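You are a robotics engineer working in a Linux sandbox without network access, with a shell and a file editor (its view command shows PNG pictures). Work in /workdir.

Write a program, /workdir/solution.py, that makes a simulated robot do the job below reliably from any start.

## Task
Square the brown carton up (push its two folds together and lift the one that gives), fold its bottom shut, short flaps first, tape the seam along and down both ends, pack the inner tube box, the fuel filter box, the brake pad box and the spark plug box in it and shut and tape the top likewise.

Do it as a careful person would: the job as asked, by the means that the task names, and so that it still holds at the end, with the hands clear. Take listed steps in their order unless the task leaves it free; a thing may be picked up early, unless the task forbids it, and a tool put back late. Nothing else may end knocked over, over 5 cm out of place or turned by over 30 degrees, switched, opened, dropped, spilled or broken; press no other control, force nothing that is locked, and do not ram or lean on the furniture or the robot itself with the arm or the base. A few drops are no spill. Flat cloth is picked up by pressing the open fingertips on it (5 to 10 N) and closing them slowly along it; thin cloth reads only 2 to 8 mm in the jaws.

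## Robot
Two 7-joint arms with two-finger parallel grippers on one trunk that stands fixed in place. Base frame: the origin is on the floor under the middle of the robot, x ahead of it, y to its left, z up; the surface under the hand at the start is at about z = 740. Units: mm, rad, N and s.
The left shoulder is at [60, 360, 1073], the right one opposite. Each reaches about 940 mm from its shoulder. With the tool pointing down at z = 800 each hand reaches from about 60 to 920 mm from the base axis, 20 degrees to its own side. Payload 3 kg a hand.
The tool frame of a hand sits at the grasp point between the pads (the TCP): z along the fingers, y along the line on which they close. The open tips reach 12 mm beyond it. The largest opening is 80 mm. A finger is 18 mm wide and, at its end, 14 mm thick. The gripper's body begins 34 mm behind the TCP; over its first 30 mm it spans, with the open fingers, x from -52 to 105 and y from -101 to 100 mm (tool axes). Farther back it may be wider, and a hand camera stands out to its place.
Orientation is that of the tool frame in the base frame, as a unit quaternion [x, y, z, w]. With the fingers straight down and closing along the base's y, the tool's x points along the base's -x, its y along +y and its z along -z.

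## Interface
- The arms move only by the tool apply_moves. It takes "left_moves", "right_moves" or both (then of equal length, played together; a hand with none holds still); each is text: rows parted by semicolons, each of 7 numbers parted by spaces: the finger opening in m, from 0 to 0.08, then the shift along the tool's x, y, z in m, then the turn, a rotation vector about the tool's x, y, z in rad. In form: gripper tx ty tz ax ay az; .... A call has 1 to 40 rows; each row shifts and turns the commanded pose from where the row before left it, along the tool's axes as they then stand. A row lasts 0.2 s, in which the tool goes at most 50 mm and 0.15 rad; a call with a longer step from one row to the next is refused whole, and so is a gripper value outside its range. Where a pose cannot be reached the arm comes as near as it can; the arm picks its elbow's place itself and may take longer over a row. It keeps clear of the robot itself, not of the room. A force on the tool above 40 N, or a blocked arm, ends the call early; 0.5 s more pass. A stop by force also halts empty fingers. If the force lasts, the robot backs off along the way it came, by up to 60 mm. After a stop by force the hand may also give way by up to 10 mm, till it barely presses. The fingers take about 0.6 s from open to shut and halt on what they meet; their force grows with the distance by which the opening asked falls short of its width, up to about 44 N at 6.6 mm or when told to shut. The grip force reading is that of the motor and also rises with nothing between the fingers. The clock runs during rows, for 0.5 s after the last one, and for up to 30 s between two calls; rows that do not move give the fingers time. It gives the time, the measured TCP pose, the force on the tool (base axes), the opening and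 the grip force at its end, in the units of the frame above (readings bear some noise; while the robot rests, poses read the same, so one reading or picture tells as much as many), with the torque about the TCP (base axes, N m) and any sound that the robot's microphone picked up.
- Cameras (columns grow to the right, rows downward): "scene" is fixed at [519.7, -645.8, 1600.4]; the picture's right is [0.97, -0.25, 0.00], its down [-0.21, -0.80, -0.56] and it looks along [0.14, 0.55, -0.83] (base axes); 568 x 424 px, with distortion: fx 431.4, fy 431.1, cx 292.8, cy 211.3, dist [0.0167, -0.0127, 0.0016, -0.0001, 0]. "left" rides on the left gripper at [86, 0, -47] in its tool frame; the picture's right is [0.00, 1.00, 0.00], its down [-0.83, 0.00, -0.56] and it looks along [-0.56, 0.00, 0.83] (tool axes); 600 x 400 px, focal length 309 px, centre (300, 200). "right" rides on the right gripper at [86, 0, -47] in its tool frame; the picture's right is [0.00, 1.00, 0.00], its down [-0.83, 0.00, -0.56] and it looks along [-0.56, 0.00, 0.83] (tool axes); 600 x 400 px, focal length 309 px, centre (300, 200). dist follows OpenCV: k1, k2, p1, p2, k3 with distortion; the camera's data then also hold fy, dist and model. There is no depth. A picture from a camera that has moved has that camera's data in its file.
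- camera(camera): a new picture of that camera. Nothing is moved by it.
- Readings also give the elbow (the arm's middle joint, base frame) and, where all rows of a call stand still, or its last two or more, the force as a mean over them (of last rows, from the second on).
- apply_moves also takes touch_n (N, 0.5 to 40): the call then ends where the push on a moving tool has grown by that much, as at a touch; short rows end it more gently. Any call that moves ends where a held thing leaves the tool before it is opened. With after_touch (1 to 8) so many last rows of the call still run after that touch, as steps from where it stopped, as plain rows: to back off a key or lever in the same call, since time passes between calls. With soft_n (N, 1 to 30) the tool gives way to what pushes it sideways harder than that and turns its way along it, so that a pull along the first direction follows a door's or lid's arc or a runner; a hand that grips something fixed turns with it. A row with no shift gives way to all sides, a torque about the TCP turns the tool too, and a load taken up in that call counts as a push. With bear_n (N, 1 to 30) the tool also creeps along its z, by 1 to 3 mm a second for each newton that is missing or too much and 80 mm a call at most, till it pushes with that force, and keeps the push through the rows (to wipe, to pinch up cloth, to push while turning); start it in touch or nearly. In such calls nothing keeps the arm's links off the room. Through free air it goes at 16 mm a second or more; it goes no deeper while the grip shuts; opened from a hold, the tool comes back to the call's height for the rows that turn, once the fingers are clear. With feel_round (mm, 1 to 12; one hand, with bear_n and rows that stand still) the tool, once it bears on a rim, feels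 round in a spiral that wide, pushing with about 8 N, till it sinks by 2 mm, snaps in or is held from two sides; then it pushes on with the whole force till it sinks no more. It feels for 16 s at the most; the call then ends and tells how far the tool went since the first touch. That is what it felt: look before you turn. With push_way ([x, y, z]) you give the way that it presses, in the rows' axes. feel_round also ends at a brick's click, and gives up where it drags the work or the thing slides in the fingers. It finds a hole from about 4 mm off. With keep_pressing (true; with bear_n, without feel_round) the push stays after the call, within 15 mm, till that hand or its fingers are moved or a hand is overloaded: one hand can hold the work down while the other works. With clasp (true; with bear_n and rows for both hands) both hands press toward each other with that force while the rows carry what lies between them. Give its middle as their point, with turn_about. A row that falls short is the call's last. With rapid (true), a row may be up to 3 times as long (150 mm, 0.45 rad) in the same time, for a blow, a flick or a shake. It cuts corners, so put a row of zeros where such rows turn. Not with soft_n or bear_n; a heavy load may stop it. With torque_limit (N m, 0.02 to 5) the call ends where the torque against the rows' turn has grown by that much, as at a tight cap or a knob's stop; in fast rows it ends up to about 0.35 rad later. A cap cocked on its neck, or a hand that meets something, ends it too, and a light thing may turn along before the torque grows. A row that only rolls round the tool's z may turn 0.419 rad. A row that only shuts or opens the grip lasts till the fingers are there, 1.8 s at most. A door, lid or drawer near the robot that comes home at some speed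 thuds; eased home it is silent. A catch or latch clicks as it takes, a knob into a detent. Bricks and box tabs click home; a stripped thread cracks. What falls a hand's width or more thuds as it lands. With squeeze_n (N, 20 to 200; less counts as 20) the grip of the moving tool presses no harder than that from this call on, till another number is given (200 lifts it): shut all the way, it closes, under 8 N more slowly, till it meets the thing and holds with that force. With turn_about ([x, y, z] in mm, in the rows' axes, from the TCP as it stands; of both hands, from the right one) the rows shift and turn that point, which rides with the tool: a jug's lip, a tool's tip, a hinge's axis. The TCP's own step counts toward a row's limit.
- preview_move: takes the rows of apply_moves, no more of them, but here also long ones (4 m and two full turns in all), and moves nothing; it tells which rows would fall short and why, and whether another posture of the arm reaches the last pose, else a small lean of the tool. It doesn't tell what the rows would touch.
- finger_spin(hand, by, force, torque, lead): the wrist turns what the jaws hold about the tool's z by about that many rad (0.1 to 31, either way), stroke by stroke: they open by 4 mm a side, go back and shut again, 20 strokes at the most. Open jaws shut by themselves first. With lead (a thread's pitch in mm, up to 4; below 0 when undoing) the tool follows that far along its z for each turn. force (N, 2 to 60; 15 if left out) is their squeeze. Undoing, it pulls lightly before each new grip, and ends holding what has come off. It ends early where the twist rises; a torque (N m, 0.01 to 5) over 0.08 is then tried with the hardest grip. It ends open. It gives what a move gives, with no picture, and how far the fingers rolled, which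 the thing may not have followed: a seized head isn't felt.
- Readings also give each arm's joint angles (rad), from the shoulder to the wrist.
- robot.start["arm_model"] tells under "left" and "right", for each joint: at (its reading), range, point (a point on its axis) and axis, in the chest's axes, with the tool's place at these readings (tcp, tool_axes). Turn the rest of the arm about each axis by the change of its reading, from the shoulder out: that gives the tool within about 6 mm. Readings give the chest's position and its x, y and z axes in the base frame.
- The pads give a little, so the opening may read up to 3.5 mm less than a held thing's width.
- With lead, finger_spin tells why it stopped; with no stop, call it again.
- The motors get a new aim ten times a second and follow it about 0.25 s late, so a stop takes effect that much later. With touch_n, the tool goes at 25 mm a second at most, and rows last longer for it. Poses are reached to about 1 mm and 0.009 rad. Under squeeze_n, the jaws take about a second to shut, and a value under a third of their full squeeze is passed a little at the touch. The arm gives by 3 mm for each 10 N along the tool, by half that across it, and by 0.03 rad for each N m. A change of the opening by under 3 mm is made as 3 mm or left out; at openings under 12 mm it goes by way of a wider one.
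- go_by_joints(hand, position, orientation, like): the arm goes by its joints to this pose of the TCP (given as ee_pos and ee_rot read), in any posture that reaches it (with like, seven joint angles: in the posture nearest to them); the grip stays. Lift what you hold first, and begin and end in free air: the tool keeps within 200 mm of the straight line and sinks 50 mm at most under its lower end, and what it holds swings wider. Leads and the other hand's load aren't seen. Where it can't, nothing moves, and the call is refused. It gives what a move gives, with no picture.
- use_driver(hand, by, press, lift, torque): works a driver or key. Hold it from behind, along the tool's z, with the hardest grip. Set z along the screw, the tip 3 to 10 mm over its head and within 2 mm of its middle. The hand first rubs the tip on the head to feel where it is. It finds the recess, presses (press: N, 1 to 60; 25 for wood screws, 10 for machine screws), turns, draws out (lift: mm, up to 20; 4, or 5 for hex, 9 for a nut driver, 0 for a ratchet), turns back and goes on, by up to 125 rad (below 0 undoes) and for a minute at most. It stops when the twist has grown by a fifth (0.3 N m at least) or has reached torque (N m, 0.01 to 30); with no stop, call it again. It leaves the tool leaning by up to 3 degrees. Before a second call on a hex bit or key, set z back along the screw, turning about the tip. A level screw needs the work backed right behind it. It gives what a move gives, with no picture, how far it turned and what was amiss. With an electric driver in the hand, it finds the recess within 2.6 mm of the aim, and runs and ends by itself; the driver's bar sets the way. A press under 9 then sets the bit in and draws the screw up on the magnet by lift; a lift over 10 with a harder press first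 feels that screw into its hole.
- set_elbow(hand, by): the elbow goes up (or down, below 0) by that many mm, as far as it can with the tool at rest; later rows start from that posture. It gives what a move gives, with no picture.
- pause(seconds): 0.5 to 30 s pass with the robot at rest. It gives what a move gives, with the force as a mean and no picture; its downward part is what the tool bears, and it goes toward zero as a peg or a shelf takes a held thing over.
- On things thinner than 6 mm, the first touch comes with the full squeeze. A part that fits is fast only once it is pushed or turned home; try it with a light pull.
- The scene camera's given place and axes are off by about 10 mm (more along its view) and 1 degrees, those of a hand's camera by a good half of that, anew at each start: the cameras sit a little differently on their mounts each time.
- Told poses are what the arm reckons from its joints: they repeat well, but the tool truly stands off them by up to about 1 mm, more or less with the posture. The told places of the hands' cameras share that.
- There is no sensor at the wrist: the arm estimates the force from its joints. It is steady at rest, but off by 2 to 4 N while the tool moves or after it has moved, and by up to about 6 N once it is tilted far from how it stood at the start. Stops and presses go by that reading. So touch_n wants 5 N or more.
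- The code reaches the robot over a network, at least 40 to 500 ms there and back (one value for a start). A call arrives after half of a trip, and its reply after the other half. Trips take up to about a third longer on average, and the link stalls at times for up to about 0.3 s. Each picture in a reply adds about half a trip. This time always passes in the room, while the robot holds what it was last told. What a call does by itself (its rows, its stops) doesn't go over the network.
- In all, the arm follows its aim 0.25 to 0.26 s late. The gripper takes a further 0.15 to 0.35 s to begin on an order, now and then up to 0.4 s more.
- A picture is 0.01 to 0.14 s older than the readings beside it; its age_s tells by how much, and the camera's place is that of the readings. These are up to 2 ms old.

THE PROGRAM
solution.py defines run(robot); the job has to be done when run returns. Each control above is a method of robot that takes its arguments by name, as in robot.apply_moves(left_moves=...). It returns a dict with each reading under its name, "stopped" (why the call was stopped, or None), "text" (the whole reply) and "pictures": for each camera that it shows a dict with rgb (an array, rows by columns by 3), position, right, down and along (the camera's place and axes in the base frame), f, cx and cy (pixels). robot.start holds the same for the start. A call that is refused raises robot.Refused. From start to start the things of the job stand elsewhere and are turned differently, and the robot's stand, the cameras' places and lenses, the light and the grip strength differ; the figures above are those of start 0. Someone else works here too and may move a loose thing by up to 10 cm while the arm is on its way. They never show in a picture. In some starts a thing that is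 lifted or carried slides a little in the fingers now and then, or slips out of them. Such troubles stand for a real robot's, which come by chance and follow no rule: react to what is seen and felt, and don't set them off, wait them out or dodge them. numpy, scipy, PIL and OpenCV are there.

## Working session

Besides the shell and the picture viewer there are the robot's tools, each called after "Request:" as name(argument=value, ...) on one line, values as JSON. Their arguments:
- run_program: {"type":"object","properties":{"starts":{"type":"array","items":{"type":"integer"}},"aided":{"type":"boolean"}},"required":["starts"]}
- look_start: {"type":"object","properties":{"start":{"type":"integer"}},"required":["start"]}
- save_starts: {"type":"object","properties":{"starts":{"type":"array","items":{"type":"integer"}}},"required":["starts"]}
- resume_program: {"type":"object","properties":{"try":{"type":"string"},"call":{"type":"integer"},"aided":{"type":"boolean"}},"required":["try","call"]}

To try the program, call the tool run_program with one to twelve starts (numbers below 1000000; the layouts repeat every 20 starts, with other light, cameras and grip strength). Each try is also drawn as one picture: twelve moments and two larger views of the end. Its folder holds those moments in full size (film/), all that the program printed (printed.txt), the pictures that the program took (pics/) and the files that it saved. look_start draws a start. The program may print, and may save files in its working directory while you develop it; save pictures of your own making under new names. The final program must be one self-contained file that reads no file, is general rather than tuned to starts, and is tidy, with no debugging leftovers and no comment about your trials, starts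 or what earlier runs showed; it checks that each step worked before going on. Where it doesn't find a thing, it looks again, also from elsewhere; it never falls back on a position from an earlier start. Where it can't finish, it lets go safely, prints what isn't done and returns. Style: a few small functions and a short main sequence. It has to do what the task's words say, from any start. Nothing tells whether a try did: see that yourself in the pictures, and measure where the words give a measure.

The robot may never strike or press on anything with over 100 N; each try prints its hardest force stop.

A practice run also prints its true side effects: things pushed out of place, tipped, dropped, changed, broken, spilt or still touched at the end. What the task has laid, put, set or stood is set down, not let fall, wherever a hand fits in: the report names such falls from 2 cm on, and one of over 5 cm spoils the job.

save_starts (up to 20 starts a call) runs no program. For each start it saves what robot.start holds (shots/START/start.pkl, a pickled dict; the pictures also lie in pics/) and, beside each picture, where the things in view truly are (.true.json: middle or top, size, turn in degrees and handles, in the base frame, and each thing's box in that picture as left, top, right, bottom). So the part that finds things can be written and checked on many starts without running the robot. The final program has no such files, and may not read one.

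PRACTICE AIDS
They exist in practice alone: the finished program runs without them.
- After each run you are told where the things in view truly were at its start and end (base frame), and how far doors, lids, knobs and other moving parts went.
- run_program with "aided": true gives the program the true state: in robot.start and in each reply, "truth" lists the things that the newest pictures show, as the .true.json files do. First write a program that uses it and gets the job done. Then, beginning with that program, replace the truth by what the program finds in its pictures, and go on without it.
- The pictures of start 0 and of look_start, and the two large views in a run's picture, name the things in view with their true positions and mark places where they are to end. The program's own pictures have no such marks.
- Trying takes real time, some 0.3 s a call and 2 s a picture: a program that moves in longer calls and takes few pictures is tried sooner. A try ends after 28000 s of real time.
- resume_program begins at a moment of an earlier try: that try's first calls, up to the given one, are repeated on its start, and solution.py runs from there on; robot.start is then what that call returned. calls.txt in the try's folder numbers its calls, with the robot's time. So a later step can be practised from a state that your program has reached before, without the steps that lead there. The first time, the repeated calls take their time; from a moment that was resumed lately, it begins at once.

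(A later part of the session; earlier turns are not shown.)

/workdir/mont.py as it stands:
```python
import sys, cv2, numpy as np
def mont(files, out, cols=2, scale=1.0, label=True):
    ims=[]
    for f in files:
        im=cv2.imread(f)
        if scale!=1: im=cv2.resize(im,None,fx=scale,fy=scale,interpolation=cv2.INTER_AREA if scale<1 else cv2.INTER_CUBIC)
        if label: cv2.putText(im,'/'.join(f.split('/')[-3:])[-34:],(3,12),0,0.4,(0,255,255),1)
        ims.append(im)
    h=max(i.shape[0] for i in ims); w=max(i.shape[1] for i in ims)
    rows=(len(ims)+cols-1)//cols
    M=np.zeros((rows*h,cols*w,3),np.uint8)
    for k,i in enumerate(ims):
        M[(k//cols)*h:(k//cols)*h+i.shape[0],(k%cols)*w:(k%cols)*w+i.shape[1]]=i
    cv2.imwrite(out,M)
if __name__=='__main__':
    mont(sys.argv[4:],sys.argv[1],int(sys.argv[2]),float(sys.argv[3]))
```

Request:
run_program(starts=[38,34,308,309,302], aided=true)

```text
start 38: the program ran to its end; ended at 870 s after 416 calls; force stops 0; side effects: inner tube box was let fall 2 cm into its place; fuel filter box was let fall 2 cm into its place; picture: runs/123_start38/film.png
truly, at the start (base frame, mm): brown carton middle [615.0, -247.0, 742.0], turned -108.0 degrees; inner tube box middle [657.0, -48.0, 762.0], turned 0.0 degrees; brown carton inside top [568.0, -231.0, 818.0], turned -108.0 degrees; fuel filter box middle [575.0, 87.0, 760.0], turned -90.0 degrees; brake pad box middle [457.0, 29.0, 751.0], turned -13.0 degrees; spark plug box middle [536.0, -63.0, 753.0], turned -166.0 degrees; brown carton back bottom flap middle [479.0, -360.0, 751.0], turned to 0.0 degrees (shut 90.0, open 0.0); brown carton back wall middle [568.0, -389.0, 751.0], turned to 178.0 degrees (shut 90.0, open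 0.0); brown carton right bottom flap middle [473.0, -390.0, 744.0], turned to -0.0 degrees (shut 90.0, open 0.0); brown carton back top flap middle [657.0, -418.0, 751.0], turned to 0.0 degrees (shut 90.0, open 0.0); brown carton front bottom flap middle [526.0, -217.0, 742.0], turned to 0.0 degrees (shut 90.0, open 0.0); brown carton left bottom flap middle [539.0, -190.0, 748.0], turned to 0.0 degrees (shut 90.0, open 0.0); brown carton left wall middle [624.0, -218.0, 748.0], turned to 2.0 degrees (shut 90.0, open 0.0); blue tape gun middle [602.0, -592.0, 769.0], turned -2.0 degrees; brown carton front top flap middle [704.0, -276.0, 742.0], turned to 0.0 degrees (shut 90.0, open 0.0); brown carton left top flap middle [710.0, -246.0, 748.0], turned to 0.0 degrees (shut 90.0, open 0.0)
truly, at the end (base frame, mm): brown carton middle [518.0, -126.0, 797.0], turned 26.0 degrees; brown carton front top flap middle [534.0, -160.0, 853.0], turned to 90.3 degrees (shut 90.0, open 0.0); brown carton back top flap middle [574.0, -227.0, 853.0], turned to 90.3 degrees (shut 90.0, open 0.0); brown carton back wall middle [591.0, -261.0, 797.0], turned to 92.5 degrees (shut 90.0, open 0.0); blue tape gun middle [605.0, -597.0, 769.0], turned -4.0 degrees; brown carton right top flap middle [617.0, -165.0, 849.0], turned to 90.0 degrees (shut 90.0, open 0.0); brown carton left top flap middle [492.0, -222.0, 849.0], turned to 90.0 degrees (shut 90.0, open 0.0); brown carton right wall middle [650.0, -146.0, 797.0], turned to 87.5 degrees (shut 90.0, open 0.0); brown carton left wall middle [458.0, -241.0, 797.0], turned to 87.5 degrees (shut 90.0, open 0.0); brown carton front bottom flap middle [534.0, -160.0, 742.0], turned to 90.0 degrees (shut 90.0, open 0.0); leaflet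 middle [900.0, -241.0, 873.0], turned -87.0 degrees
truly, parts that move: brown carton back bottom flap turns from 90 (shut) to 0 (open) degrees: 0 at the start, -54.7 to 90.3 on the way, 90 at the end; brown carton back wall turns from 90 (shut) to 0 (open) degrees: 178 at the start, 61.1 to 178 on the way, 92.5 at the end; brown carton right bottom flap turns from 90 (shut) to 0 (open) degrees: -0 at the start, -0 to 90 on the way, 89.7 at the end; brown carton back top flap turns from 90 (shut) to 0 (open) degrees: 0 at the start, -84.9 to 90.3 on the way, 90.3 at the end; brown carton front bottom flap turns from 90 (shut) to 0 (open) degrees: 0 at the start, -55.1 to 90.3 on the way, 90 at the end; brown carton left bottom flap turns from 90 (shut) to 0 (open) degrees: 0 at the start, 0 to 90 on the way, 89.7 at the end; brown carton left wall turns from 90 (shut) to 0 (open) degrees: 2 at the start, 2 to 118.9 on the way, 87.5 at the end; brown carton front top flap turns from 90 (shut) to 0 (open) degrees: 0 at the start, -85.3 to 90.3 on the way, 90.3 at the end
== shove inner tube box True [ 27.8 103.   -2. ]
== shove spark plug box True [88.9 87.5 -0. ]
   #142 t=308 heard: thud / stopped in row 14 (right hand): the held thing left the tool; the commanded pose is now the measured one
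The tape gun: stopped in row 14 (right hand): the held thing left the tool; the commanded pose is now the measured one.
legs near [(0, 55)] far [(5, 65)] grip [21.3]
   #283 t=605 heard: thud / stopped in row 9 (left hand): the held thing left the tool; the commanded pose is now the measured one
The spark plug box: stopped in row 9 (left hand): the held thing left the tool; the commanded pose is now the measured one.
Trying again: the spark plug box is not in the carton.
== shove spark plug box True [ 7.6 29.9 -1.1]
Trying again: the spark plug box has not been gripped yet.
legs near [(0, 91)] far [(3, 119)] grip [21.1]
end t=870 btf=90 fbf=90 ftf=90 ltf=90 lw=88 rtf=90

start 34: the program ran to its end; ended at 1067 s after 533 calls; force stops 0; side effects: inner tube box was let fall 2 cm into its place; picture: runs/123_start34/film.png
truly, at the start (base frame, mm): brown carton middle [645.0, -213.0, 742.0], turned -78.0 degrees; inner tube box middle [742.0, -41.0, 762.0], turned -15.0 degrees; brown carton inside top [597.0, -223.0, 818.0], turned -78.0 degrees; fuel filter box middle [592.0, 31.0, 760.0], turned 165.0 degrees; brake pad box middle [691.0, 73.0, 751.0], turned -71.0 degrees; spark plug box middle [567.0, -56.0, 753.0], turned -166.0 degrees; brown carton back bottom flap middle [585.0, -379.0, 751.0], turned to 0.0 degrees (shut 90.0, open 0.0); brown carton right bottom flap middle [595.0, -407.0, 744.0], turned to -0.0 degrees (shut 90.0, open 0.0); brown carton front bottom flap middle [553.0, -232.0, 742.0], turned to 0.0 degrees (shut 90.0, open 0.0); brown carton left bottom flap middle [551.0, -202.0, 748.0], turned to 0.0 degrees (shut 90.0, open 0.0); brown carton back wall middle [676.0, -359.0, 751.0], turned to 178.0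 degrees (shut 90.0, open 0.0); brown carton right wall middle [683.0, -389.0, 744.0], turned to 2.0 degrees (shut 90.0, open 0.0); brown carton left wall middle [639.0, -183.0, 748.0], turned to 2.0 degrees (shut 90.0, open 0.0); brown carton back top flap middle [768.0, -340.0, 751.0], turned to 0.0 degrees (shut 90.0, open 0.0); brown carton right top flap middle [771.0, -370.0, 744.0], turned to -0.0 degrees (shut 90.0, open 0.0); brown carton front top flap middle [737.0, -193.0, 742.0], turned to 0.0 degrees (shut 90.0, open 0.0)
truly, at the end (base frame, mm): brown carton middle [536.0, -99.0, 797.0], turned 28.0 degrees; brown carton front top flap middle [553.0, -133.0, 853.0], turned to 90.3 degrees (shut 90.0, open 0.0); brown carton back top flap middle [595.0, -198.0, 853.0], turned to 90.3 degrees (shut 90.0, open 0.0); brown carton back wall middle [613.0, -232.0, 797.0], turned to 92.5 degrees (shut 90.0, open 0.0); brown carton right top flap middle [636.0, -135.0, 849.0], turned to 90.0 degrees (shut 90.0, open 0.0); brown carton left top flap middle [513.0, -196.0, 849.0], turned to 90.0 degrees (shut 90.0, open 0.0); brown carton right wall middle [669.0, -116.0, 797.0], turned to 87.5 degrees (shut 90.0, open 0.0); blue tape gun middle [765.0, -623.0, 769.0], turned 28.0 degrees; brown carton left wall middle [480.0, -215.0, 797.0], turned to 87.5 degrees (shut 90.0, open 0.0); leaflet middle [998.0, -197.0, 873.0], turned -88.0 degrees
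truly, parts that move: brown carton back bottom flap turns from 90 (shut) to 0 (open) degrees: 0 at the start, -54.4 to 90.2 on the way, 90 at the end; brown carton right bottom flap turns from 90 (shut) to 0 (open) degrees: -0 at the start, -0 to 90 on the way, 89.7 at the end; brown carton front bottom flap turns from 90 (shut) to 0 (open) degrees: 0 at the start, -55.4 to 90.3 on the way, 90 at the end; brown carton left bottom flap turns from 90 (shut) to 0 (open) degrees: 0 at the start, 0 to 90 on the way, 89.7 at the end; brown carton back wall turns from 90 (shut) to 0 (open) degrees: 178 at the start, 65.2 to 178 on the way, 92.5 at the end; brown carton right wall turns from 90 (shut) to 0 (open) degrees: 2 at the start, 2 to 114.8 on the way, 87.5 at the end; brown carton left wall turns from 90 (shut) to 0 (open) degrees: 2 at the start, 2 to 114.8 on the way, 87.5 at the end; brown carton back top flap turns from 90 (shut) to 0 (open) degrees: 0 at the start, -86.8 to 90.3 on the way, 90.3 at the end
legs near [] far [] grip []
Shutting the bottom: the gun has turned in the fingers.
legs near [] far [(0, 54)] grip [24.1]
   #261 refused go_by_joints: it found no way there; nothing moved
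legs near [(0, 55)] far [(0, 64)] grip [23.6]
   #351 t=730 heard: thud / stopped in row 11 (left hand): the held thing left the tool; the commanded pose is now the measured one
The fuel filter box: stopped in row 11 (left hand): the held thing left the tool; the commanded pose is now the measured one.
Trying again: the fuel filter box is not in the carton.
   #384 t=788 stopped in row 5 (left hand): the force on the tool changed by as much as was asked; the commanded pose now lies on the row's line, as far along as the tool
Trying again: the fuel filter box was lying askew.
legs near [(0, 113)] far [(0, 93)] grip [23.8]
end t=1067 btf=90 ftf=90 ltf=90 lw=88 rtf=90

start 308: the program ran to its end; ended at 787 s after 348 calls; force stops 0; side effects: inner tube box was let fall 3 cm into its place; fuel filter box was let fall 2 cm into its place; picture: runs/123_start308/film.png
truly, at the start (base frame, mm): brown carton middle [569.0, -190.0, 742.0], turned -59.0 degrees; inner tube box middle [816.0, 94.0, 762.0], turned 85.0 degrees; brown carton inside top [526.0, -215.0, 818.0], turned -59.0 degrees; fuel filter box middle [615.0, 119.0, 760.0], turned -64.0 degrees; brake pad box middle [497.0, 138.0, 751.0], turned 109.0 degrees; spark plug box middle [685.0, 23.0, 753.0], turned -12.0 degrees; brown carton left bottom flap middle [476.0, -210.0, 748.0], turned to 0.0 degrees (shut 90.0, open 0.0); brown carton front bottom flap middle [488.0, -238.0, 742.0], turned to 0.0 degrees (shut 90.0, open 0.0); brown carton back bottom flap middle [566.0, -367.0, 751.0], turned to 0.0 degrees (shut 90.0, open 0.0); brown carton left wall middle [553.0, -164.0, 748.0], turned to 2.0 degrees (shut 90.0, open 0.0); brown carton back wall middle [646.0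, -318.0, 751.0], turned to 178.0 degrees (shut 90.0, open 0.0); brown carton left top flap middle [630.0, -117.0, 748.0], turned to 0.0 degrees (shut 90.0, open 0.0); brown carton front top flap middle [649.0, -141.0, 742.0], turned to 0.0 degrees (shut 90.0, open 0.0); brown carton back top flap middle [727.0, -269.0, 751.0], turned to 0.0 degrees (shut 90.0, open 0.0); blue tape gun middle [669.0, -520.0, 769.0], turned 22.0 degrees
truly, at the end (base frame, mm): brown carton middle [507.0, -128.0, 797.0], turned 27.0 degrees; brown carton front top flap middle [524.0, -162.0, 853.0], turned to 90.3 degrees (shut 90.0, open 0.0); blue tape gun middle [675.0, -515.0, 769.0], turned 22.0 degrees; brown carton back top flap middle [565.0, -227.0, 853.0], turned to 90.3 degrees (shut 90.0, open 0.0); brown carton back wall middle [583.0, -261.0, 797.0], turned to 92.5 degrees (shut 90.0, open 0.0); brown carton right top flap middle [607.0, -164.0, 849.0], turned to 90.0 degrees (shut 90.0, open 0.0); brown carton left top flap middle [483.0, -225.0, 849.0], turned to 90.0 degrees (shut 90.0, open 0.0); brown carton right wall middle [640.0, -146.0, 797.0], turned to 87.5 degrees (shut 90.0, open 0.0); brown carton front bottom flap middle [524.0, -162.0, 742.0], turned to 90.0 degrees (shut 90.0, open 0.0); brown carton left wall middle [450.0, -244.0, 797.0], turned to 87.5 degrees (shut 90.0, open 0.0)
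truly, parts that move: brown carton left bottom flap turns from 90 (shut) to 0 (open) degrees: 0 at the start, 0 to 90.3 on the way, 89.7 at the end; brown carton front bottom flap turns from 90 (shut) to 0 (open) degrees: 0 at the start, -55.5 to 90.3 on the way, 90 at the end; brown carton back bottom flap turns from 90 (shut) to 0 (open) degrees: 0 at the start, -55 to 90.3 on the way, 90 at the end; brown carton left wall turns from 90 (shut) to 0 (open) degrees: 2 at the start, 2 to 126.3 on the way, 87.5 at the end; brown carton back wall turns from 90 (shut) to 0 (open) degrees: 178 at the start, 53.7 to 178 on the way, 92.5 at the end; brown carton left top flap turns from 90 (shut) to 0 (open) degrees: 0 at the start, 0 to 90 on the way, 90 at the end; brown carton front top flap turns from 90 (shut) to 0 (open) degrees: 0 at the start, -87.2 to 90.3 on the way, 90.3 at the end; brown carton back top flap turns from 90 (shut) to 0 (open) degrees: 0 at the start, -85.2 to 90.3 on the way, 90.3 at the end
legs near [(36, 55)] far [(4, 43)] grip [21.6]
legs near [(41, 111)] far [(0, 72)] grip [21.1]
end t=786 btf=90 fbf=90 ftf=90 ltf=90 lw=88 rtf=90

start 309: the program ran to its end; ended at 780 s after 366 calls; force stops 0; side effects: none; picture: runs/123_start309/film.png
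truly, at the start (base frame, mm): brown carton middle [643.0, -219.0, 742.0], turned -112.0 degrees; inner tube box middle [664.0, -17.0, 762.0], turned 33.0 degrees; brown carton inside top [597.0, -200.0, 818.0], turned -112.0 degrees; fuel filter box middle [734.0, 89.0, 760.0], turned 160.0 degrees; brake pad box middle [603.0, 100.0, 751.0], turned -180.0 degrees; spark plug box middle [540.0, -21.0, 753.0], turned -165.0 degrees; brown carton back wall middle [586.0, -357.0, 751.0], turned to 178.0 degrees (shut 90.0, open 0.0); brown carton back bottom flap middle [499.0, -322.0, 751.0], turned to 0.0 degrees (shut 90.0, open 0.0); brown carton right bottom flap middle [492.0, -351.0, 744.0], turned to -0.0 degrees (shut 90.0, open 0.0); brown carton back top flap middle [673.0, -393.0, 751.0], turned to 0.0 degrees (shut 90.0, open 0.0); brown carton front bottom flap middle [556.0, -183.0, 742.0], turned to 0.0 degrees (shut 90.0, open 0.0); brown carton left bottom flap middle [571.0, -157.0, 748.0], turned to 0.0 degrees (shut 90.0, open 0.0); brown carton left wall middle [654.0, -191.0, 748.0], turned to 2.0 degrees (shut 90.0, open 0.0); brown carton front top flap middle [730.0, -254.0, 742.0], turned to 0.0 degrees (shut 90.0, open 0.0); blue tape gun middle [708.0, -596.0, 769.0], turned -13.0 degrees; brown carton left top flap middle [738.0, -225.0, 748.0], turned to 0.0 degrees (shut 90.0, open 0.0)
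truly, at the end (base frame, mm): brown carton middle [506.0, -131.0, 797.0], turned 29.0 degrees; brown carton front top flap middle [525.0, -164.0, 853.0], turned to 90.3 degrees (shut 90.0, open 0.0); brown carton back top flap middle [567.0, -229.0, 853.0], turned to 90.3 degrees (shut 90.0, open 0.0); brown carton back wall middle [586.0, -262.0, 797.0], turned to 92.6 degrees (shut 90.0, open 0.0); brown carton right top flap middle [607.0, -165.0, 849.0], turned to 90.0 degrees (shut 90.0, open 0.0); brown carton left top flap middle [485.0, -228.0, 849.0], turned to 90.0 degrees (shut 90.0, open 0.0); blue tape gun middle [709.0, -598.0, 769.0], turned -13.0 degrees; brown carton right wall middle [640.0, -145.0, 797.0], turned to 87.4 degrees (shut 90.0, open 0.0); brown carton left wall middle [452.0, -248.0, 797.0], turned to 87.4 degrees (shut 90.0, open 0.0); brown carton front bottom flap middle [525.0, -164.0, 742.0], turned to 90.0 degrees (shut 90.0, open 0.0); leaflet middle [911.0, -186.0, 873.0], turned -97.0 degrees
truly, parts that move: brown carton back wall turns from 90 (shut) to 0 (open) degrees: 178 at the start, 57.8 to 178 on the way, 92.6 at the end; brown carton back bottom flap turns from 90 (shut) to 0 (open) degrees: 0 at the start, -55.4 to 90.3 on the way, 90.2 at the end; brown carton right bottom flap turns from 90 (shut) to 0 (open) degrees: -0 at the start, -0 to 90.2 on the way, 89.7 at the end; brown carton back top flap turns from 90 (shut) to 0 (open) degrees: 0 at the start, -86.1 to 90.3 on the way, 90.3 at the end; brown carton front bottom flap turns from 90 (shut) to 0 (open) degrees: 0 at the start, -54.6 to 90.3 on the way, 90 at the end; brown carton left bottom flap turns from 90 (shut) to 0 (open) degrees: 0 at the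 start, 0 to 90.3 on the way, 89.7 at the end; brown carton left wall turns from 90 (shut) to 0 (open) degrees: 2 at the start, 2 to 122.2 on the way, 87.4 at the end; brown carton front top flap turns from 90 (shut) to 0 (open) degrees: 0 at the start, -87 to 90.3 on the way, 90.3 at the end
== shove spark plug box True [56.1 53.  -0.1]
== shove brake pad box True [-28.4  14.8   0.1]
legs near [(0, 55)] far [(0, 62)] grip [30.7]
   #262 t=563 stopped in row 8 (left hand): the force on the tool changed by as much as was asked; the commanded pose now lies on the row's line, as far along as the tool
legs near [(0, 96)] far [(0, 89)] grip [30.8]
end t=780 btf=90 fbf=90 ftf=90 ltf=90 lw=87 rtf=90

start 302: the program ran to its end; ended at 929 s after 386 calls; force stops 1, the hardest at 43 N; side effects: none; picture: runs/123_start302/film.png
truly, at the start (base frame, mm): brown carton middle [527.0, -66.0, 742.0], turned -93.0 degrees; inner tube box middle [639.0, 152.0, 762.0], turned 21.0 degrees; brown carton inside top [478.0, -63.0, 818.0], turned -93.0 degrees; fuel filter box middle [365.0, 144.0, 760.0], turned 107.0 degrees; brake pad box middle [503.0, 235.0, 751.0], turned 24.0 degrees; spark plug box middle [467.0, 138.0, 753.0], turned -35.0 degrees; brown carton back top flap middle [612.0, -221.0, 751.0], turned to 0.0 degrees (shut 90.0, open 0.0); brown carton back wall middle [518.0, -216.0, 751.0], turned to 178.0 degrees (shut 90.0, open 0.0); brown carton front top flap middle [621.0, -72.0, 742.0], turned to 0.0 degrees (shut 90.0, open 0.0); brown carton back bottom flap middle [424.0, -210.0, 751.0], turned to 0.0 degrees (shut 90.0, open 0.0); brown carton left top flap middle [619.0, -41.0, 748.0], turned to 0.0 degrees (shut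 90.0, open 0.0); brown carton left wall middle [529.0, -36.0, 748.0], turned to 2.0 degrees (shut 90.0, open 0.0); brown carton front bottom flap middle [433.0, -60.0, 742.0], turned to 0.0 degrees (shut 90.0, open 0.0); brown carton left bottom flap middle [439.0, -30.0, 748.0], turned to 0.0 degrees (shut 90.0, open 0.0); blue tape gun middle [554.0, -452.0, 769.0], turned 0.0 degrees; leaflet middle [869.0, -82.0, 873.0], turned -101.0 degrees
truly, at the end (base frame, mm): brown carton middle [510.0, -129.0, 797.0], turned 26.0 degrees; blue tape gun middle [554.0, -451.0, 769.0], turned 0.0 degrees; brown carton front top flap middle [526.0, -164.0, 853.0], turned to 90.3 degrees (shut 90.0, open 0.0); brown carton back top flap middle [567.0, -230.0, 853.0], turned to 90.2 degrees (shut 90.0, open 0.0); brown carton back wall middle [583.0, -264.0, 797.0], turned to 92.6 degrees (shut 90.0, open 0.0); brown carton right top flap middle [609.0, -168.0, 849.0], turned to 90.0 degrees (shut 90.0, open 0.0); brown carton left top flap middle [484.0, -226.0, 849.0], turned to 90.0 degrees (shut 90.0, open 0.0); brown carton right wall middle [642.0, -150.0, 797.0], turned to 87.4 degrees (shut 90.0, open 0.0); brown carton left wall middle [451.0, -244.0, 797.0], turned to 87.4 degrees (shut 90.0, open 0.0)
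truly, parts that move: brown carton back top flap turns from 90 (shut) to 0 (open) degrees: 0 at the start, -85.1 to 90.3 on the way, 90.2 at the end; brown carton back wall turns from 90 (shut) to 0 (open) degrees: 178 at the start, 74.4 to 178 on the way, 92.6 at the end; brown carton front top flap turns from 90 (shut) to 0 (open) degrees: 0 at the start, -87.3 to 90.3 on the way, 90.3 at the end; brown carton back bottom flap turns from 90 (shut) to 0 (open) degrees: 0 at the start, -55 to 90.3 on the way, 90 at the end; brown carton left top flap turns from 90 (shut) to 0 (open) degrees: 0 at the start, 0 to 90 on the way, 90 at the end; brown carton left wall turns from 90 (shut) to 0 (open) degrees: 2 at the start, 2 to 105.6 on the way, 87.4 at the end; brown carton front bottom flap turns from 90 (shut) to 0 (open) degrees: 0 at the start, -55.9 to 90.3 on the way, 90 at the end; brown carton left bottom flap turns from 90 (shut) to 0 (open) degrees: 0 at the start, 0 to 90 on the way, 89.7 at the end
   #13 t=30 stopped in row 8 (right hand): the force on the tool changed by as much as was asked; the commanded pose now lies on the row's line, as far along as the tool 
== shove tape gun True [  2.1 -48.3  -0.3]
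legs near [(0, 58)] far [(7, 65)] grip [43.5]
Trying again: the brake pad box has not been gripped yet.
   #247 t=602 stopped in row 3 (left hand): the held thing left the tool; the commanded pose is now the measured one
The brake pad box: stopped in row 3 (left hand): the held thing left the tool; the commanded pose is now the measured one.
   #249 t=608 stopped in row 9 (left hand): the force on the tool passed its limit at 43 N (the readings are from after the stop); the commanded pose is now the measured 
Trying again: the brake pad box is not in the carton.
legs near [(0, 94)] far [(4, 105)] grip [43.2]
end t=929 btf=90 ftf=90 ltf=90 lw=87 rtf=90
```

```bash
cd /workdir; python3 mont.py v/a.png 3 1.1 $(ls runs/123_start308/peek_* runs/123_start38/peek_* runs/123_start34/peek_* runs/123_start302/peek_*); for s in 308 38 34; do echo $s; grep -E "^  #[0-9]+ \[" runs/123_start$s/log.txt | cut -c1-140; done
```

```text
308
  #102 [106 -32   6] tw 3.9 piv -0.3 c[2.5 3.4 0.1] w23.4 [ 4.5 -0.6 -6.7] 90 90 0 [ 7.2 74. ]  rip 
  #104 [97 -3 12] tw 6.1 piv -1.2 c[1.  4.3 0.3] w24.2 [ 5.3 -1.5 -4.8] 90 90 0 [ 7.2 74. ]  rip 
  #106 [87  9  0] tw -1.2 piv -1.2 c[ 6.  -0.2  1. ] w22.1 [ 3.3 -0.6 11.4] 90 90 1 [ 7.2 74. ]  rip, rip 
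  #108 [50  9  0] tw -0.9 piv -0.3 c[ 5.7 -0.3  0.4] w22.1 [ 2.6  1.  13.2] 90 90 1 [ 7.2 74. ]  rip 
  #112 [-90   9  54] tw 1.8 piv -0.2 c[ 3.4  2.1 -0.2] w22.6 [ 1.7 -0.9  0.6] 90 90 -0 [ 7.4 72.6]  rip, rip, rip, rip, rip 
  #114 [-130  -12   54] tw -2.8 piv -0.5 c[ 5.9 -1.9  0.5] w22.4 [ 0.6  0.4 -3.8] 90 90 -0 [ 7.4 72.6]  
  #116 [-110.  -34.   54.] tw -4.8 piv -0.9 c[ 5.8 -3.   0.6] w23.1 [-1.8  0.5 -2.7] 90 90 -0 [ 7.4 72.6]  
  #118 [-130  -12   54] tw -4.5 piv -1.3 c[ 6.5 -2.7  1.4] w23.1 [ 0.8 -0.7 -5.2] 90 90 -0 [ 7.4 72.6]  
  #120 [-105.  -34.   54.] tw -5.9 piv -1.8 c[ 6.3 -4.5  1.4] w23.9 [-2.4  0.4 -2.9] 90 90 -0 [ 7.4 72.6]  snap, rip 
  #122 [-100.  -52.   54.] tw -8.0 piv -2.5 c[ 7.6 -6.1  2.4] w24.4 [-3.6  0.7 -2.6] 90 90 -0 [ 7.4 72.6]  
  #124 [-102.  -52.   38.] tw -8.9 piv -2.9 c[ 7.9 -7.3  2.5] w24.7 [-8.5 -0.6  0.1] 90 90 0 [ 8.8 72.8]  
  #126 [-70  80  10] tw -1.1 piv -0.3 c[ 8.2 -0.5  0.3] w22.1 [-0.  -0.4 -5.4] 90 90 0 [ 8.8 72.8]  snap 
  #305 [106 -32   6] tw 1.5 piv 0.2 c[ 2.7  1.8 -0.7] w22.6 [ 4.2 -0.4 -7.4] 90 90 [-4.8 75.2]  rip 
  #307 [97 -3 12] tw 5.0 piv 0.4 c[2.2 4.4 0. ] w23.7 [ 5.2 -0.2 -5.6] 90 90 [-4.8 75.2]  rip 
  #309 [87  9  0] tw -0.6 piv -0.7 c[ 5.1 -0.3  1.2] w22.1 [ 3.9 -0.   9.4] 90 90 [-4.8 75.2]  rip 
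  #311 [50  9  0] tw -1.0 piv -0.4 c[ 5.  -0.7  0.9] w22.1 [ 3.1 -0.1 11.7] 90 90 [-4.8 75.2]  rip 
  #315 [-90   9  54] tw 1.5 piv -0.3 c[ 3.6  1.5 -0.2] w22.6 [1.7 0.2 1. ] 90 90 [-4.8 75.2]  rip, rip, rip, rip 
  #317 [-130  -12   54] tw -1.2 piv -0.5 c[ 4.2 -0.3  0.6] w22.4 [-0.3 -0.3 -5.3] 90 90 [-4.8 75.2]  rip 
  #319 [-110.  -34.   54.] tw -6.3 piv -0.1 c[ 7.  -4.2  0.5] w23.7 [-5.   0.  -3.4] 90 90 [-4.8 75.2]  snap, rip 
  #321 [-105.  -52.   54.] tw -8.3 piv -0.9 c[ 7.6 -6.5  1.6] w24.4 [-4.3  0.2 -3.7] 90 90 [-4.8 75.2]  snap, rip 
  #323 [-108.  -52.   38.] tw -9.8 piv -0.6 c[ 8.  -7.2  0.8] w25.0 [-12.2  -1.    3.5] 90 90 [-3.  74.2]  
  #325 [-70  80  10] tw -0.9 piv -0.4 c[ 7.4 -0.5  1.3] w22.1 [-0.4  0.3 -5.2] 90 90 [-3.  74.2]  snap 
38
  #119 [106 -32   6] tw 2.8 piv -0.1 c[ 3.   3.1 -1.3] w23.0 [ 4.  -3.2 -6.2] 90 90 -0 [ 7.4 76. ]  rip 
  #121 [97 -3 12] tw 5.7 piv -0.7 c[ 3.3  5.4 -1.1] w23.9 [ 4.9 -4.  -5.8] 90 90 -0 [ 7.4 76. ]  rip 
  #123 [87  9  0] tw -1.6 piv -0.7 c[ 6.2 -0.8 -0.3] w22.1 [ 2.2 -3.3 14.4] 90 90 0 [ 7.4 76. ]  rip, rip 
  #125 [50  9  0] tw -0.7 piv -0.5 c[ 6.   0.6 -0.4] w22.1 [ 1.1 -3.2 14.3] 90 90 0 [ 7.4 76. ]  rip 
  #129 [-90   9  54] tw 2.0 piv -0.4 c[ 4.9  2.7 -0.8] w22.7 [-0.4 -3.5 -1.9] 90 90 -0 [ 7.4 76. ]  rip, rip, rip, rip 
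  #131 [-130  -12   54] tw -2.3 piv -0.2 c[ 6.3 -0.8 -1. ] w22.3 [ 0.1 -3.  -5.9] 90 90 -0 [ 7.4 76. ]  rip 
  #133 [-110.  -34.   54.] tw -4.0 piv -1.2 c[ 7.7 -2.5  0.6] w23.0 [-3.2 -4.2 -3.7] 90 90 0 [ 8.3 75.5]  rip 
  #135 [-105.  -52.   54.] tw -5.8 piv -1.6 c[ 7.7 -3.6  0.2] w23.6 [-4.7 -3.2 -4.1] 90 90 0 [ 9.1 75. ]  
  #137 [-108.  -52.   38.] tw -5.7 piv -1.9 c[ 7.3 -3.3  1.2] w23.8 [-8.9 -3.3 -1.4] 90 90 0 [ 9.6 75.8]  
  #139 [-70  80  10] tw -0.9 piv -1.0 c[ 6.9  0.3 -0.5] w22.1 [-0.6 -4.1 -4.4] 90 90 0 [ 9.6 75.8]  snap 
  #374 [106 -32   6] tw 3.2 piv -0.8 c[3.3 3.3 0.2] w23.2 [ 3.8 -4.1 -6.4] 90 90 [ 0.4 76.9]  rip 
  #376 [97 -3 12] tw 6.2 piv -0.1 c[2.1 5.9 0.1] w24.1 [ 4.2 -1.9 -4.4] 90 90 [ 0.4 76.9]  rip 
  #378 [87  9  0] tw -1.2 piv -0.3 c[6.8 0.4 0.4] w22.1 [ 3.5 -4.1 17.6] 90 90 [ 0.4 76.9]  rip, rip 
  #380 [50  9  0] tw -1.6 piv 0.1 c[6.5 0.2 0.3] w22.1 [ 3.  -4.6 22.4] 90 90 [ 0.4 76.9]  rip 
  #384 [-90   9  54] tw 1.9 piv -0.6 c[3.9 2.9 1. ] w22.7 [ 0.1 -3.9 -0.9] 90 90 [ 0.4 76.9]  rip, rip, rip, rip 
  #386 [-130  -12   54] tw -2.8 piv -0.2 c[ 5.7 -1.1  0.5] w22.3 [ 0.1 -3.4 -4.4] 90 90 [ 0.4 76.9]  rip 
  #388 [-110.  -34.   54.] tw -3.9 piv -0.2 c[ 5.9 -2.4  0.8] w22.9 [-5.6 -4.5 -3.5] 90 90 [ 0.4 76.9]  rip 
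  #390 [-105.  -52.   54.] tw -5.9 piv -0.1 c[ 7.  -3.5  1.5] w23.6 [-3.9 -3.9 -3.7] 90 90 [ 0.4 76.9]  snap, rip 
  #392 [-108.  -52.   38.] tw -6.5 piv -0.2 c[ 7.5 -4.5  0.3] w23.8 [-6.5 -3.6  0.2] 90 90 [ 2.6 76.9]  
  #394 [-70  80  10] tw -3.0 piv -0.7 c[ 6.5 -1.5  0.5] w22.7 [ 0.6 -3.5 -6.4] 90 90 [ 2.6 76.9]  snap 
34
  #194 [106 -32   6] tw 1.6 piv 0.1 c[ 5.9  1.9 -0.3] w22.5 [ 5.3  0.9 -4.5] 90 1 90 [ 1.5 74.3]  rip 
  #196 [97 -3 12] tw 3.9 piv -0.5 c[5.2 4.  0.4] w23.4 [ 4.8  2.  -4.4] 90 2 90 [ 1.5 74.3]  rip 
  #198 [87  9  0] tw 6.9 piv -0.3 c[ 5.7  6.2 -0.3] w24.3 [ 5.8  1.1 -3.1] 90 2 90 [ 0.6 74.8]  rip, rip 
  #238 [106 -32   6] tw 3.5 piv -1.2 c[2.4 3.2 1.2] w23.1 [ 5.7  0.3 -4.3] 90 1 90 [ 7.2 73.3]  rip 
  #240 [97 -3 12] tw 5.7 piv -1.0 c[1.9 5.2 1.3] w24.0 [ 7.   0.8 -3.2] 90 1 90 [ 7.2 73.3]  rip 
  #242 [87  9  0] tw -0.7 piv -1.1 c[5.3 0.1 2.1] w21.9 [ 4.5  0.9 17.9] 90 1 90 [ 7.7 74.2]  rip, rip 
  #244 [50  9  0] tw -1.3 piv -0.8 c[ 5.2 -0.2  1.7] w21.9 [ 3.9  1.1 19. ] 90 1 90 [ 7.2 73.3]  rip 
  #248 [-90   9  54] tw 1.6 piv -0.4 c[3.6 1.4 0.9] w22.5 [2.2 0.3 1.9] 90 90 1 [ 8.1 72.9]  rip, rip, rip, rip, rip 
  #250 [-130  -12   54] tw -2.3 piv -1.2 c[ 5.3 -0.9  1.9] w22.2 [ 1.5  1.1 -2.8] 90 90 1 [ 8.1 72.9]  
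  #252 [-111.  -34.   54.] tw -3.5 piv -1.5 c[ 5.5 -2.4  1.6] w22.8 [-3.4  1.9  0. ] 90 90 1 [ 9.  72.4]  rip 
  #254 [-106.  -52.   54.] tw -4.3 piv -1.7 c[ 6.  -2.6  2.3] w23.1 [-2.6  1.1 -2.2] 90 90 1 [ 9.  72.4]  
  #256 [-108.  -52.   38.] tw -4.3 piv -2.3 c[ 6.  -2.9  2.7] w23.1 [-5.1  0.1 -0.4] 90 90 1 [ 9.  72.4]  snap 
  #258 [-70  80  10] tw -1.4 piv -1.2 c[ 6.1 -0.   2. ] w22.2 [ 0.2  0.7 -3.5] 90 90 1 [ 9.  72.4]  
  #489 [106 -32   6] tw 2.8 piv 0.6 c[ 3.4  3.1 -1.9] w23.1 [ 5.3  1.4 -3.3] 90 90 [-3.6 74.8]  rip 
  #491 [97 -3 12] tw 5.3 piv 0.7 c[ 3.2  4.3 -1.7] w24.0 [ 6.3  1.9 -3.5] 90 90 [-3.6 74.8]  rip 
  #493 [87  9  0] tw -1.2 piv -0.1 c[ 6.6 -0.4 -0.3] w22.2 [ 3.3  1.3 17.2] 90 90 [-3.6 74.8]  rip, rip 
  #495 [50  9  0] tw -1.1 piv -0.1 c[ 6.6 -0.5 -0.3] w22.2 [ 3.7  1.2 18.3] 90 90 [-3.6 74.8]  rip 
  #499 [-90   9  54] tw 1.6 piv 0.4 c[ 5.5  1.9 -1.1] w22.5 [1.  0.2 3. ] 90 90 [-3.6 74.8]  rip, rip, rip, rip 
  #501 [-130  -12   54] tw -1.2 piv -0.2 c[ 6.1 -0.3 -0.2] w22.2 [ 0.8  1.3 -2. ] 90 90 [-3.6 74.8]  rip 
  #503 [-111.  -34.   54.] tw -4.3 piv 0.1 c[ 6.8 -2.7 -0.5] w23.1 [-3.8  0.4 -0.3] 90 90 [-2.7 74.4]  rip 
  #505 [-106.  -52.   54.] tw -5.7 piv -0.2 c[ 7.5 -4.3 -0.2] w23.4 [-3.9  1.2 -2.1] 90 90 [-2.7 74.4]  snap, rip 
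  #507 [-108.  -52.   38.] tw -6.1 piv -0.1 c[ 8.  -4.2 -0.5] w23.7 [-11.5  -0.9   5. ] 90 90 [-1.8 73.9]  snap 
  #509 [-70  80  10] tw -1.4 piv -0.0 c[ 7.2 -0.6 -0.2] w22.2 [-0.7  1.3 -3. ] 90 90 [-1.8 73.9]  
```

View /workdir/v/a.png

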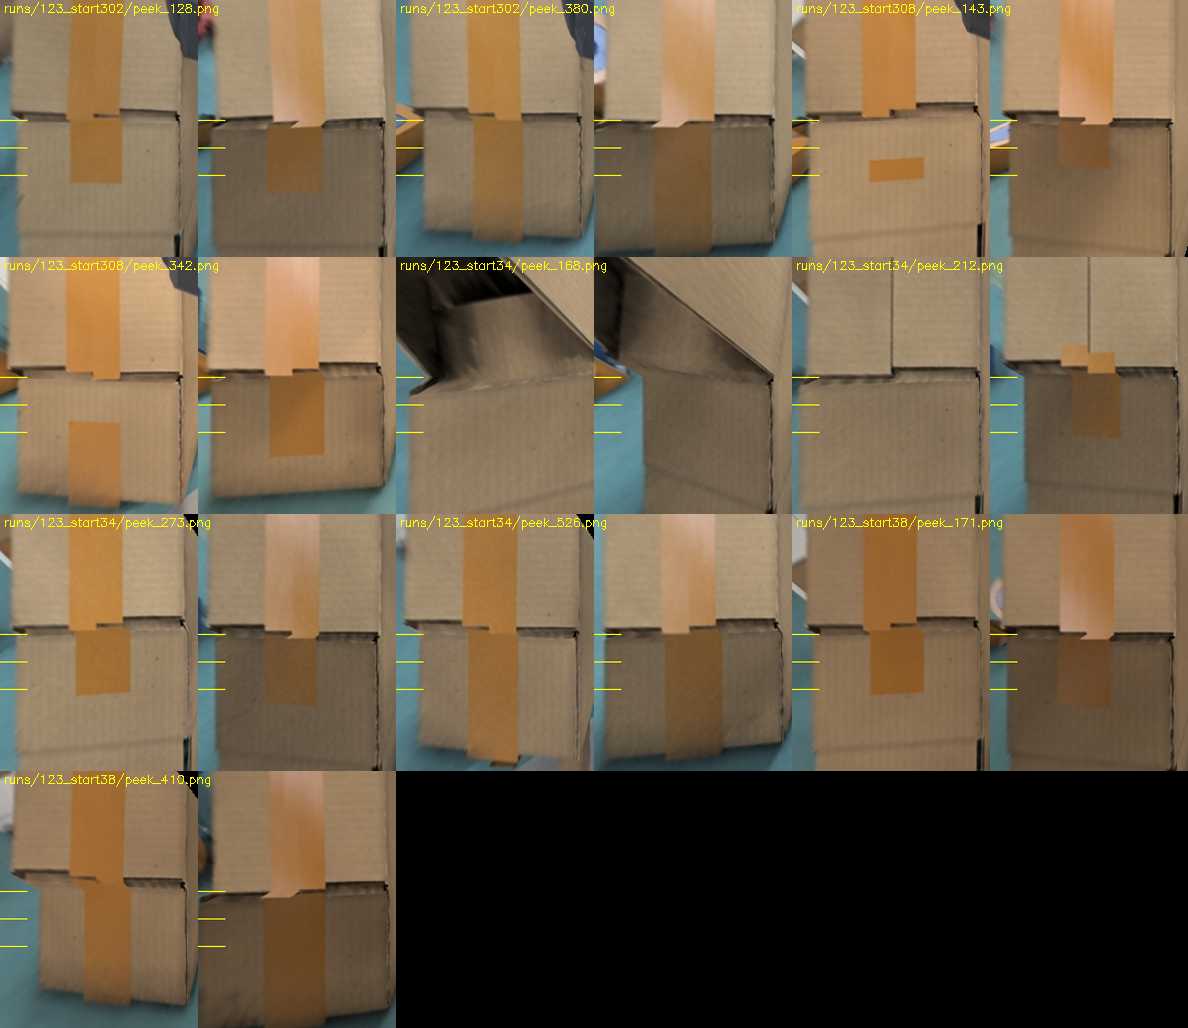

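```bash
cd /workdir; for s in 309 302; do echo $s; grep -E "^  #[0-9]+ \[" runs/123_start$s/log.txt | cut -c1-140; done; grep "== take_gun" runs/123_start*/log.txt
```

```text
309
  #115 [106 -32   6] tw 2.2 piv -0.4 c[3.4 2.2 0.4] w22.6 [ 9.4 -2.  -6.4] 90 90 -0 [ 2.5 74.1]  rip 
  #117 [97 -3 12] tw 4.3 piv -0.7 c[2.5 3.8 1.1] w23.4 [ 7.9 -1.4 -5.9] 90 90 -0 [ 2.5 74.1]  rip 
  #119 [87  9  0] tw -1.0 piv -0.7 c[ 5.8 -0.   0.5] w22.2 [ 3.6 -0.9 12.6] 90 90 -0 [ 3.9 74.5]  rip, rip 
  #121 [50  9  0] tw -1.0 piv -0.7 c[5.9 0.4 0.8] w22.2 [ 3.9 -0.3 13.7] 90 90 -0 [ 3.9 74.5]  rip 
  #125 [-90   9  54] tw 0.7 piv -0.7 c[4.3 1.2 0.3] w22.2 [ 3.3 -0.9  2.3] 90 90 -0 [ 3.9 74.5]  rip, rip, rip, rip 
  #127 [-130  -12   54] tw -1.0 piv -0.1 c[ 5.1 -0.1  0.7] w21.8 [ 1.7 -1.8 -4.1] 90 90 -0 [ 3.9 74.5]  
  #129 [-112.  -34.   54.] tw -0.7 piv -0.6 c[ 4.9 -0.1  0.5] w22.2 [-2.8  0.1 -2.4] 90 90 1 [ 5.7 73.6]  rip 
  #131 [-109.  -52.   54.] tw -1.7 piv -0.9 c[ 5.7 -0.5  0.9] w22.2 [-5.3 -0.3 -4.9] 90 90 1 [ 5.7 73.6]  
  #133 [-111.  -52.   38.] tw -1.8 piv -0.5 c[ 5.5 -0.8  0.5] w22.2 [-4.5  1.1 -4.6] 90 90 1 [ 5.7 73.6]  snap 
  #135 [-70  80  10] tw -1.1 piv -1.4 c[ 5.3 -0.5  1.5] w22.2 [ 1.6 -1.8 -5.8] 90 90 1 [ 5.7 73.6]  
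  #322 [106 -32   6] tw 2.3 piv 0.1 c[3.1 2.2 0.1] w23.0 [ 8.2 -0.1 -5. ] 90 90 [ 2.1 76.7]  rip 
  #324 [97 -3 12] tw 5.0 piv 0.3 c[ 2.5  4.2 -0.4] w23.8 [ 7.3 -0.4 -4.3] 90 90 [ 2.1 76.7]  rip 
  #326 [87  9  0] tw -0.8 piv 0.0 c[5.1 0.1 0.3] w22.2 [ 4.  -1.7 15.2] 90 90 [ 2.1 76.7]  rip, rip 
  #328 [50  9  0] tw -1.0 piv -0.6 c[5.  0.1 1. ] w22.2 [ 6.3 -2.  16. ] 90 90 [ 2.1 76.7]  rip 
  #332 [-90   9  54] tw 1.9 piv -0.2 c[4.6 2.  0.8] w22.6 [ 0.6 -1.9  1.2] 90 90 [ 2.1 76.7]  rip, rip, rip, rip 
  #334 [-130  -12   54] tw -0.8 piv -0.2 c[4.8 0.5 0.6] w22.2 [ 3.3 -1.4 -5. ] 90 90 [ 2.1 76.7]  rip 
  #336 [-112.  -34.   54.] tw -2.1 piv -0.3 c[ 5.3 -0.9  0.5] w22.2 [-4.4 -0.5 -3.4] 90 90 [ 3.  76.3]  rip 
  #338 [-109.  -52.   54.] tw -3.5 piv 0.3 c[ 5.5 -1.8  0.2] w22.6 [-6.5 -1.5 -4.8] 90 90 [ 3.  76.3]  snap, rip 
  #340 [-111.  -52.   38.] tw -3.2 piv -0.3 c[ 5.5 -1.6  0. ] w22.6 [-7.4 -3.2 -2.9] 90 90 [ 3.  76.3]  snap 
  #342 [-70  80  10] tw -1.3 piv -0.1 c[ 5.5 -0.4  0.7] w22.2 [ 3.8 -1.6 -5.5] 90 90 [ 3.  76.3]  
302
  #96 [106 -32   6] tw 0.1 piv -0.7 c[2.6 1.  0.8] w22.1 [ 5.8 -2.  -2.3] 90 90 -0 [-1.4 73.7]  rip 
  #98 [97 -3 12] tw 2.6 piv -0.5 c[ 2.3  2.3 -0.1] w22.8 [ 5.3 -2.4 -1.6] 90 90 -0 [-1.4 73.7]  rip 
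  #100 [87  9  0] tw -0.9 piv -0.6 c[3.5 0.4 0.5] w22.1 [-0.7 -1.2 10.7] 90 90 -0 [-0.  74.1]  rip, rip 
  #102 [50  9  0] tw -0.4 piv -1.0 c[4.4 0.4 0.6] w22.1 [ 0.7 -1.6 13. ] 90 90 -0 [-0.  74.1]  rip 
  #106 [-90   9  54] tw -0.2 piv -0.4 c[ 3.6  0.4 -0.2] w21.8 [-1.1 -0.6  7.4] 90 90 -0 [-0.  74.1]  rip, rip, rip, rip 
  #108 [-130  -12   54] tw -1.2 piv 0.0 c[ 3.8 -0.5 -0.1] w22.1 [-1.8 -2.1 -0.9] 90 90 -0 [-0.  74.1]  rip 
  #110 [-114.  -34.   54.] tw -1.3 piv -0.5 c[ 4.1 -0.5  0.5] w22.1 [-9.6 -1.5  3.2] 90 90 1 [ 3.1 73.5]  rip 
  #112 [-112.  -52.   54.] tw -1.2 piv -0.6 c[ 3.9 -0.1  0.3] w22.1 [-8.5 -1.6  2.1] 90 90 1 [ 3.1 73.5]  
  #114 [-113.  -52.   38.] tw -1.6 piv -0.1 c[ 3.8 -1.  -0.4] w22.1 [-8.3 -1.6  0.7] 90 90 1 [ 3.1 73.5]  snap 
  #116 [-70  80  10] tw -2.0 piv -0.3 c[ 3.8 -1.8  0.3] w22.1 [-2.8 -1.9 -1.3] 90 90 1 [ 1.7 73.1]  
  #344 [106 -32   6] tw 1.7 piv -0.7 c[0.8 2.1 1.2] w22.8 [ 6.2 -0.5 -0.8] 90 90 [-0.3 73.7]  rip 
  #346 [97 -3 12] tw 4.8 piv -0.3 c[-0.8  4.2  1.7] w23.5 [ 5.6 -1.2  2.2] 90 90 [-0.3 73.7]  rip 
  #348 [87  9  0] tw -1.3 piv -0.4 c[ 2.2 -0.5  1.9] w22.1 [ 0.1 -1.5 11.7] 90 90 [-0.3 73.7]  rip, rip 
  #350 [50  9  0] tw -0.5 piv -0.2 c[2.  0.4 1.4] w22.1 [ 1.1 -1.7 12.6] 90 90 [-0.3 73.7]  rip 
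  #354 [-90   9  54] tw -0.8 piv -0.6 c[ 1.6 -0.4  1.2] w22.1 [ 0.6 -0.9  8.2] 90 90 [-0.3 73.7]  rip, rip, rip, rip 
  #356 [-130  -12   54] tw 0.0 piv -0.9 c[1.2 1.  1. ] w22.1 [-1.5 -1.6 -0.4] 90 90 [-0.3 73.7]  rip 
  #358 [-114.  -34.   54.] tw -1.0 piv -0.6 c[1.4 0.1 1.7] w21.8 [-7.8 -1.3  2.9] 90 90 [-0.3 73.7]  rip 
  #360 [-112.  -52.   54.] tw -1.0 piv -0.4 c[ 2.7 -0.4  1.5] w21.8 [-10.5  -2.6   3.8] 90 90 [ 0.6 73.3]  snap, rip 
  #362 [-113.  -52.   38.] tw -1.1 piv -0.8 c[2.1 0.  1.6] w21.8 [-7.7 -1.7  0.1] 90 90 [ 0.6 73.3]  snap 
  #364 [-70  80  10] tw -1.5 piv -1.1 c[ 2.3 -0.2  1.3] w22.1 [-0.8 -1.6 -1.9] 90 90 [ 0.6 73.3]  
runs/123_start302/log.txt:== take_gun  done at call 94 t=241
runs/123_start302/log.txt:== take_gun  done at call 342 t=829
runs/123_start308/log.txt:== take_gun  done at call 100 t=233
runs/123_start308/log.txt:== take_gun  done at call 303 t=692
runs/123_start309/log.txt:== take_gun  done at call 110 t=246
runs/123_start309/log.txt:== take_gun  done at call 320 t=688
runs/123_start34/log.txt:== take_gun  done at call 113 t=245
runs/123_start34/log.txt:== take_gun  done at call 156 t=349
runs/123_start34/log.txt:== take_gun  done at call 192 t=422
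runs/123_start34/log.txt:== take_gun  done at call 236 t=509
runs/123_start34/log.txt:== take_gun  done at call 484 t=984
runs/123_start38/log.txt:== take_gun  done at call 117 t=259
runs/123_start38/log.txt:== take_gun  done at call 161 t=359
runs/123_start38/log.txt:== take_gun  done at call 372 t=783
```

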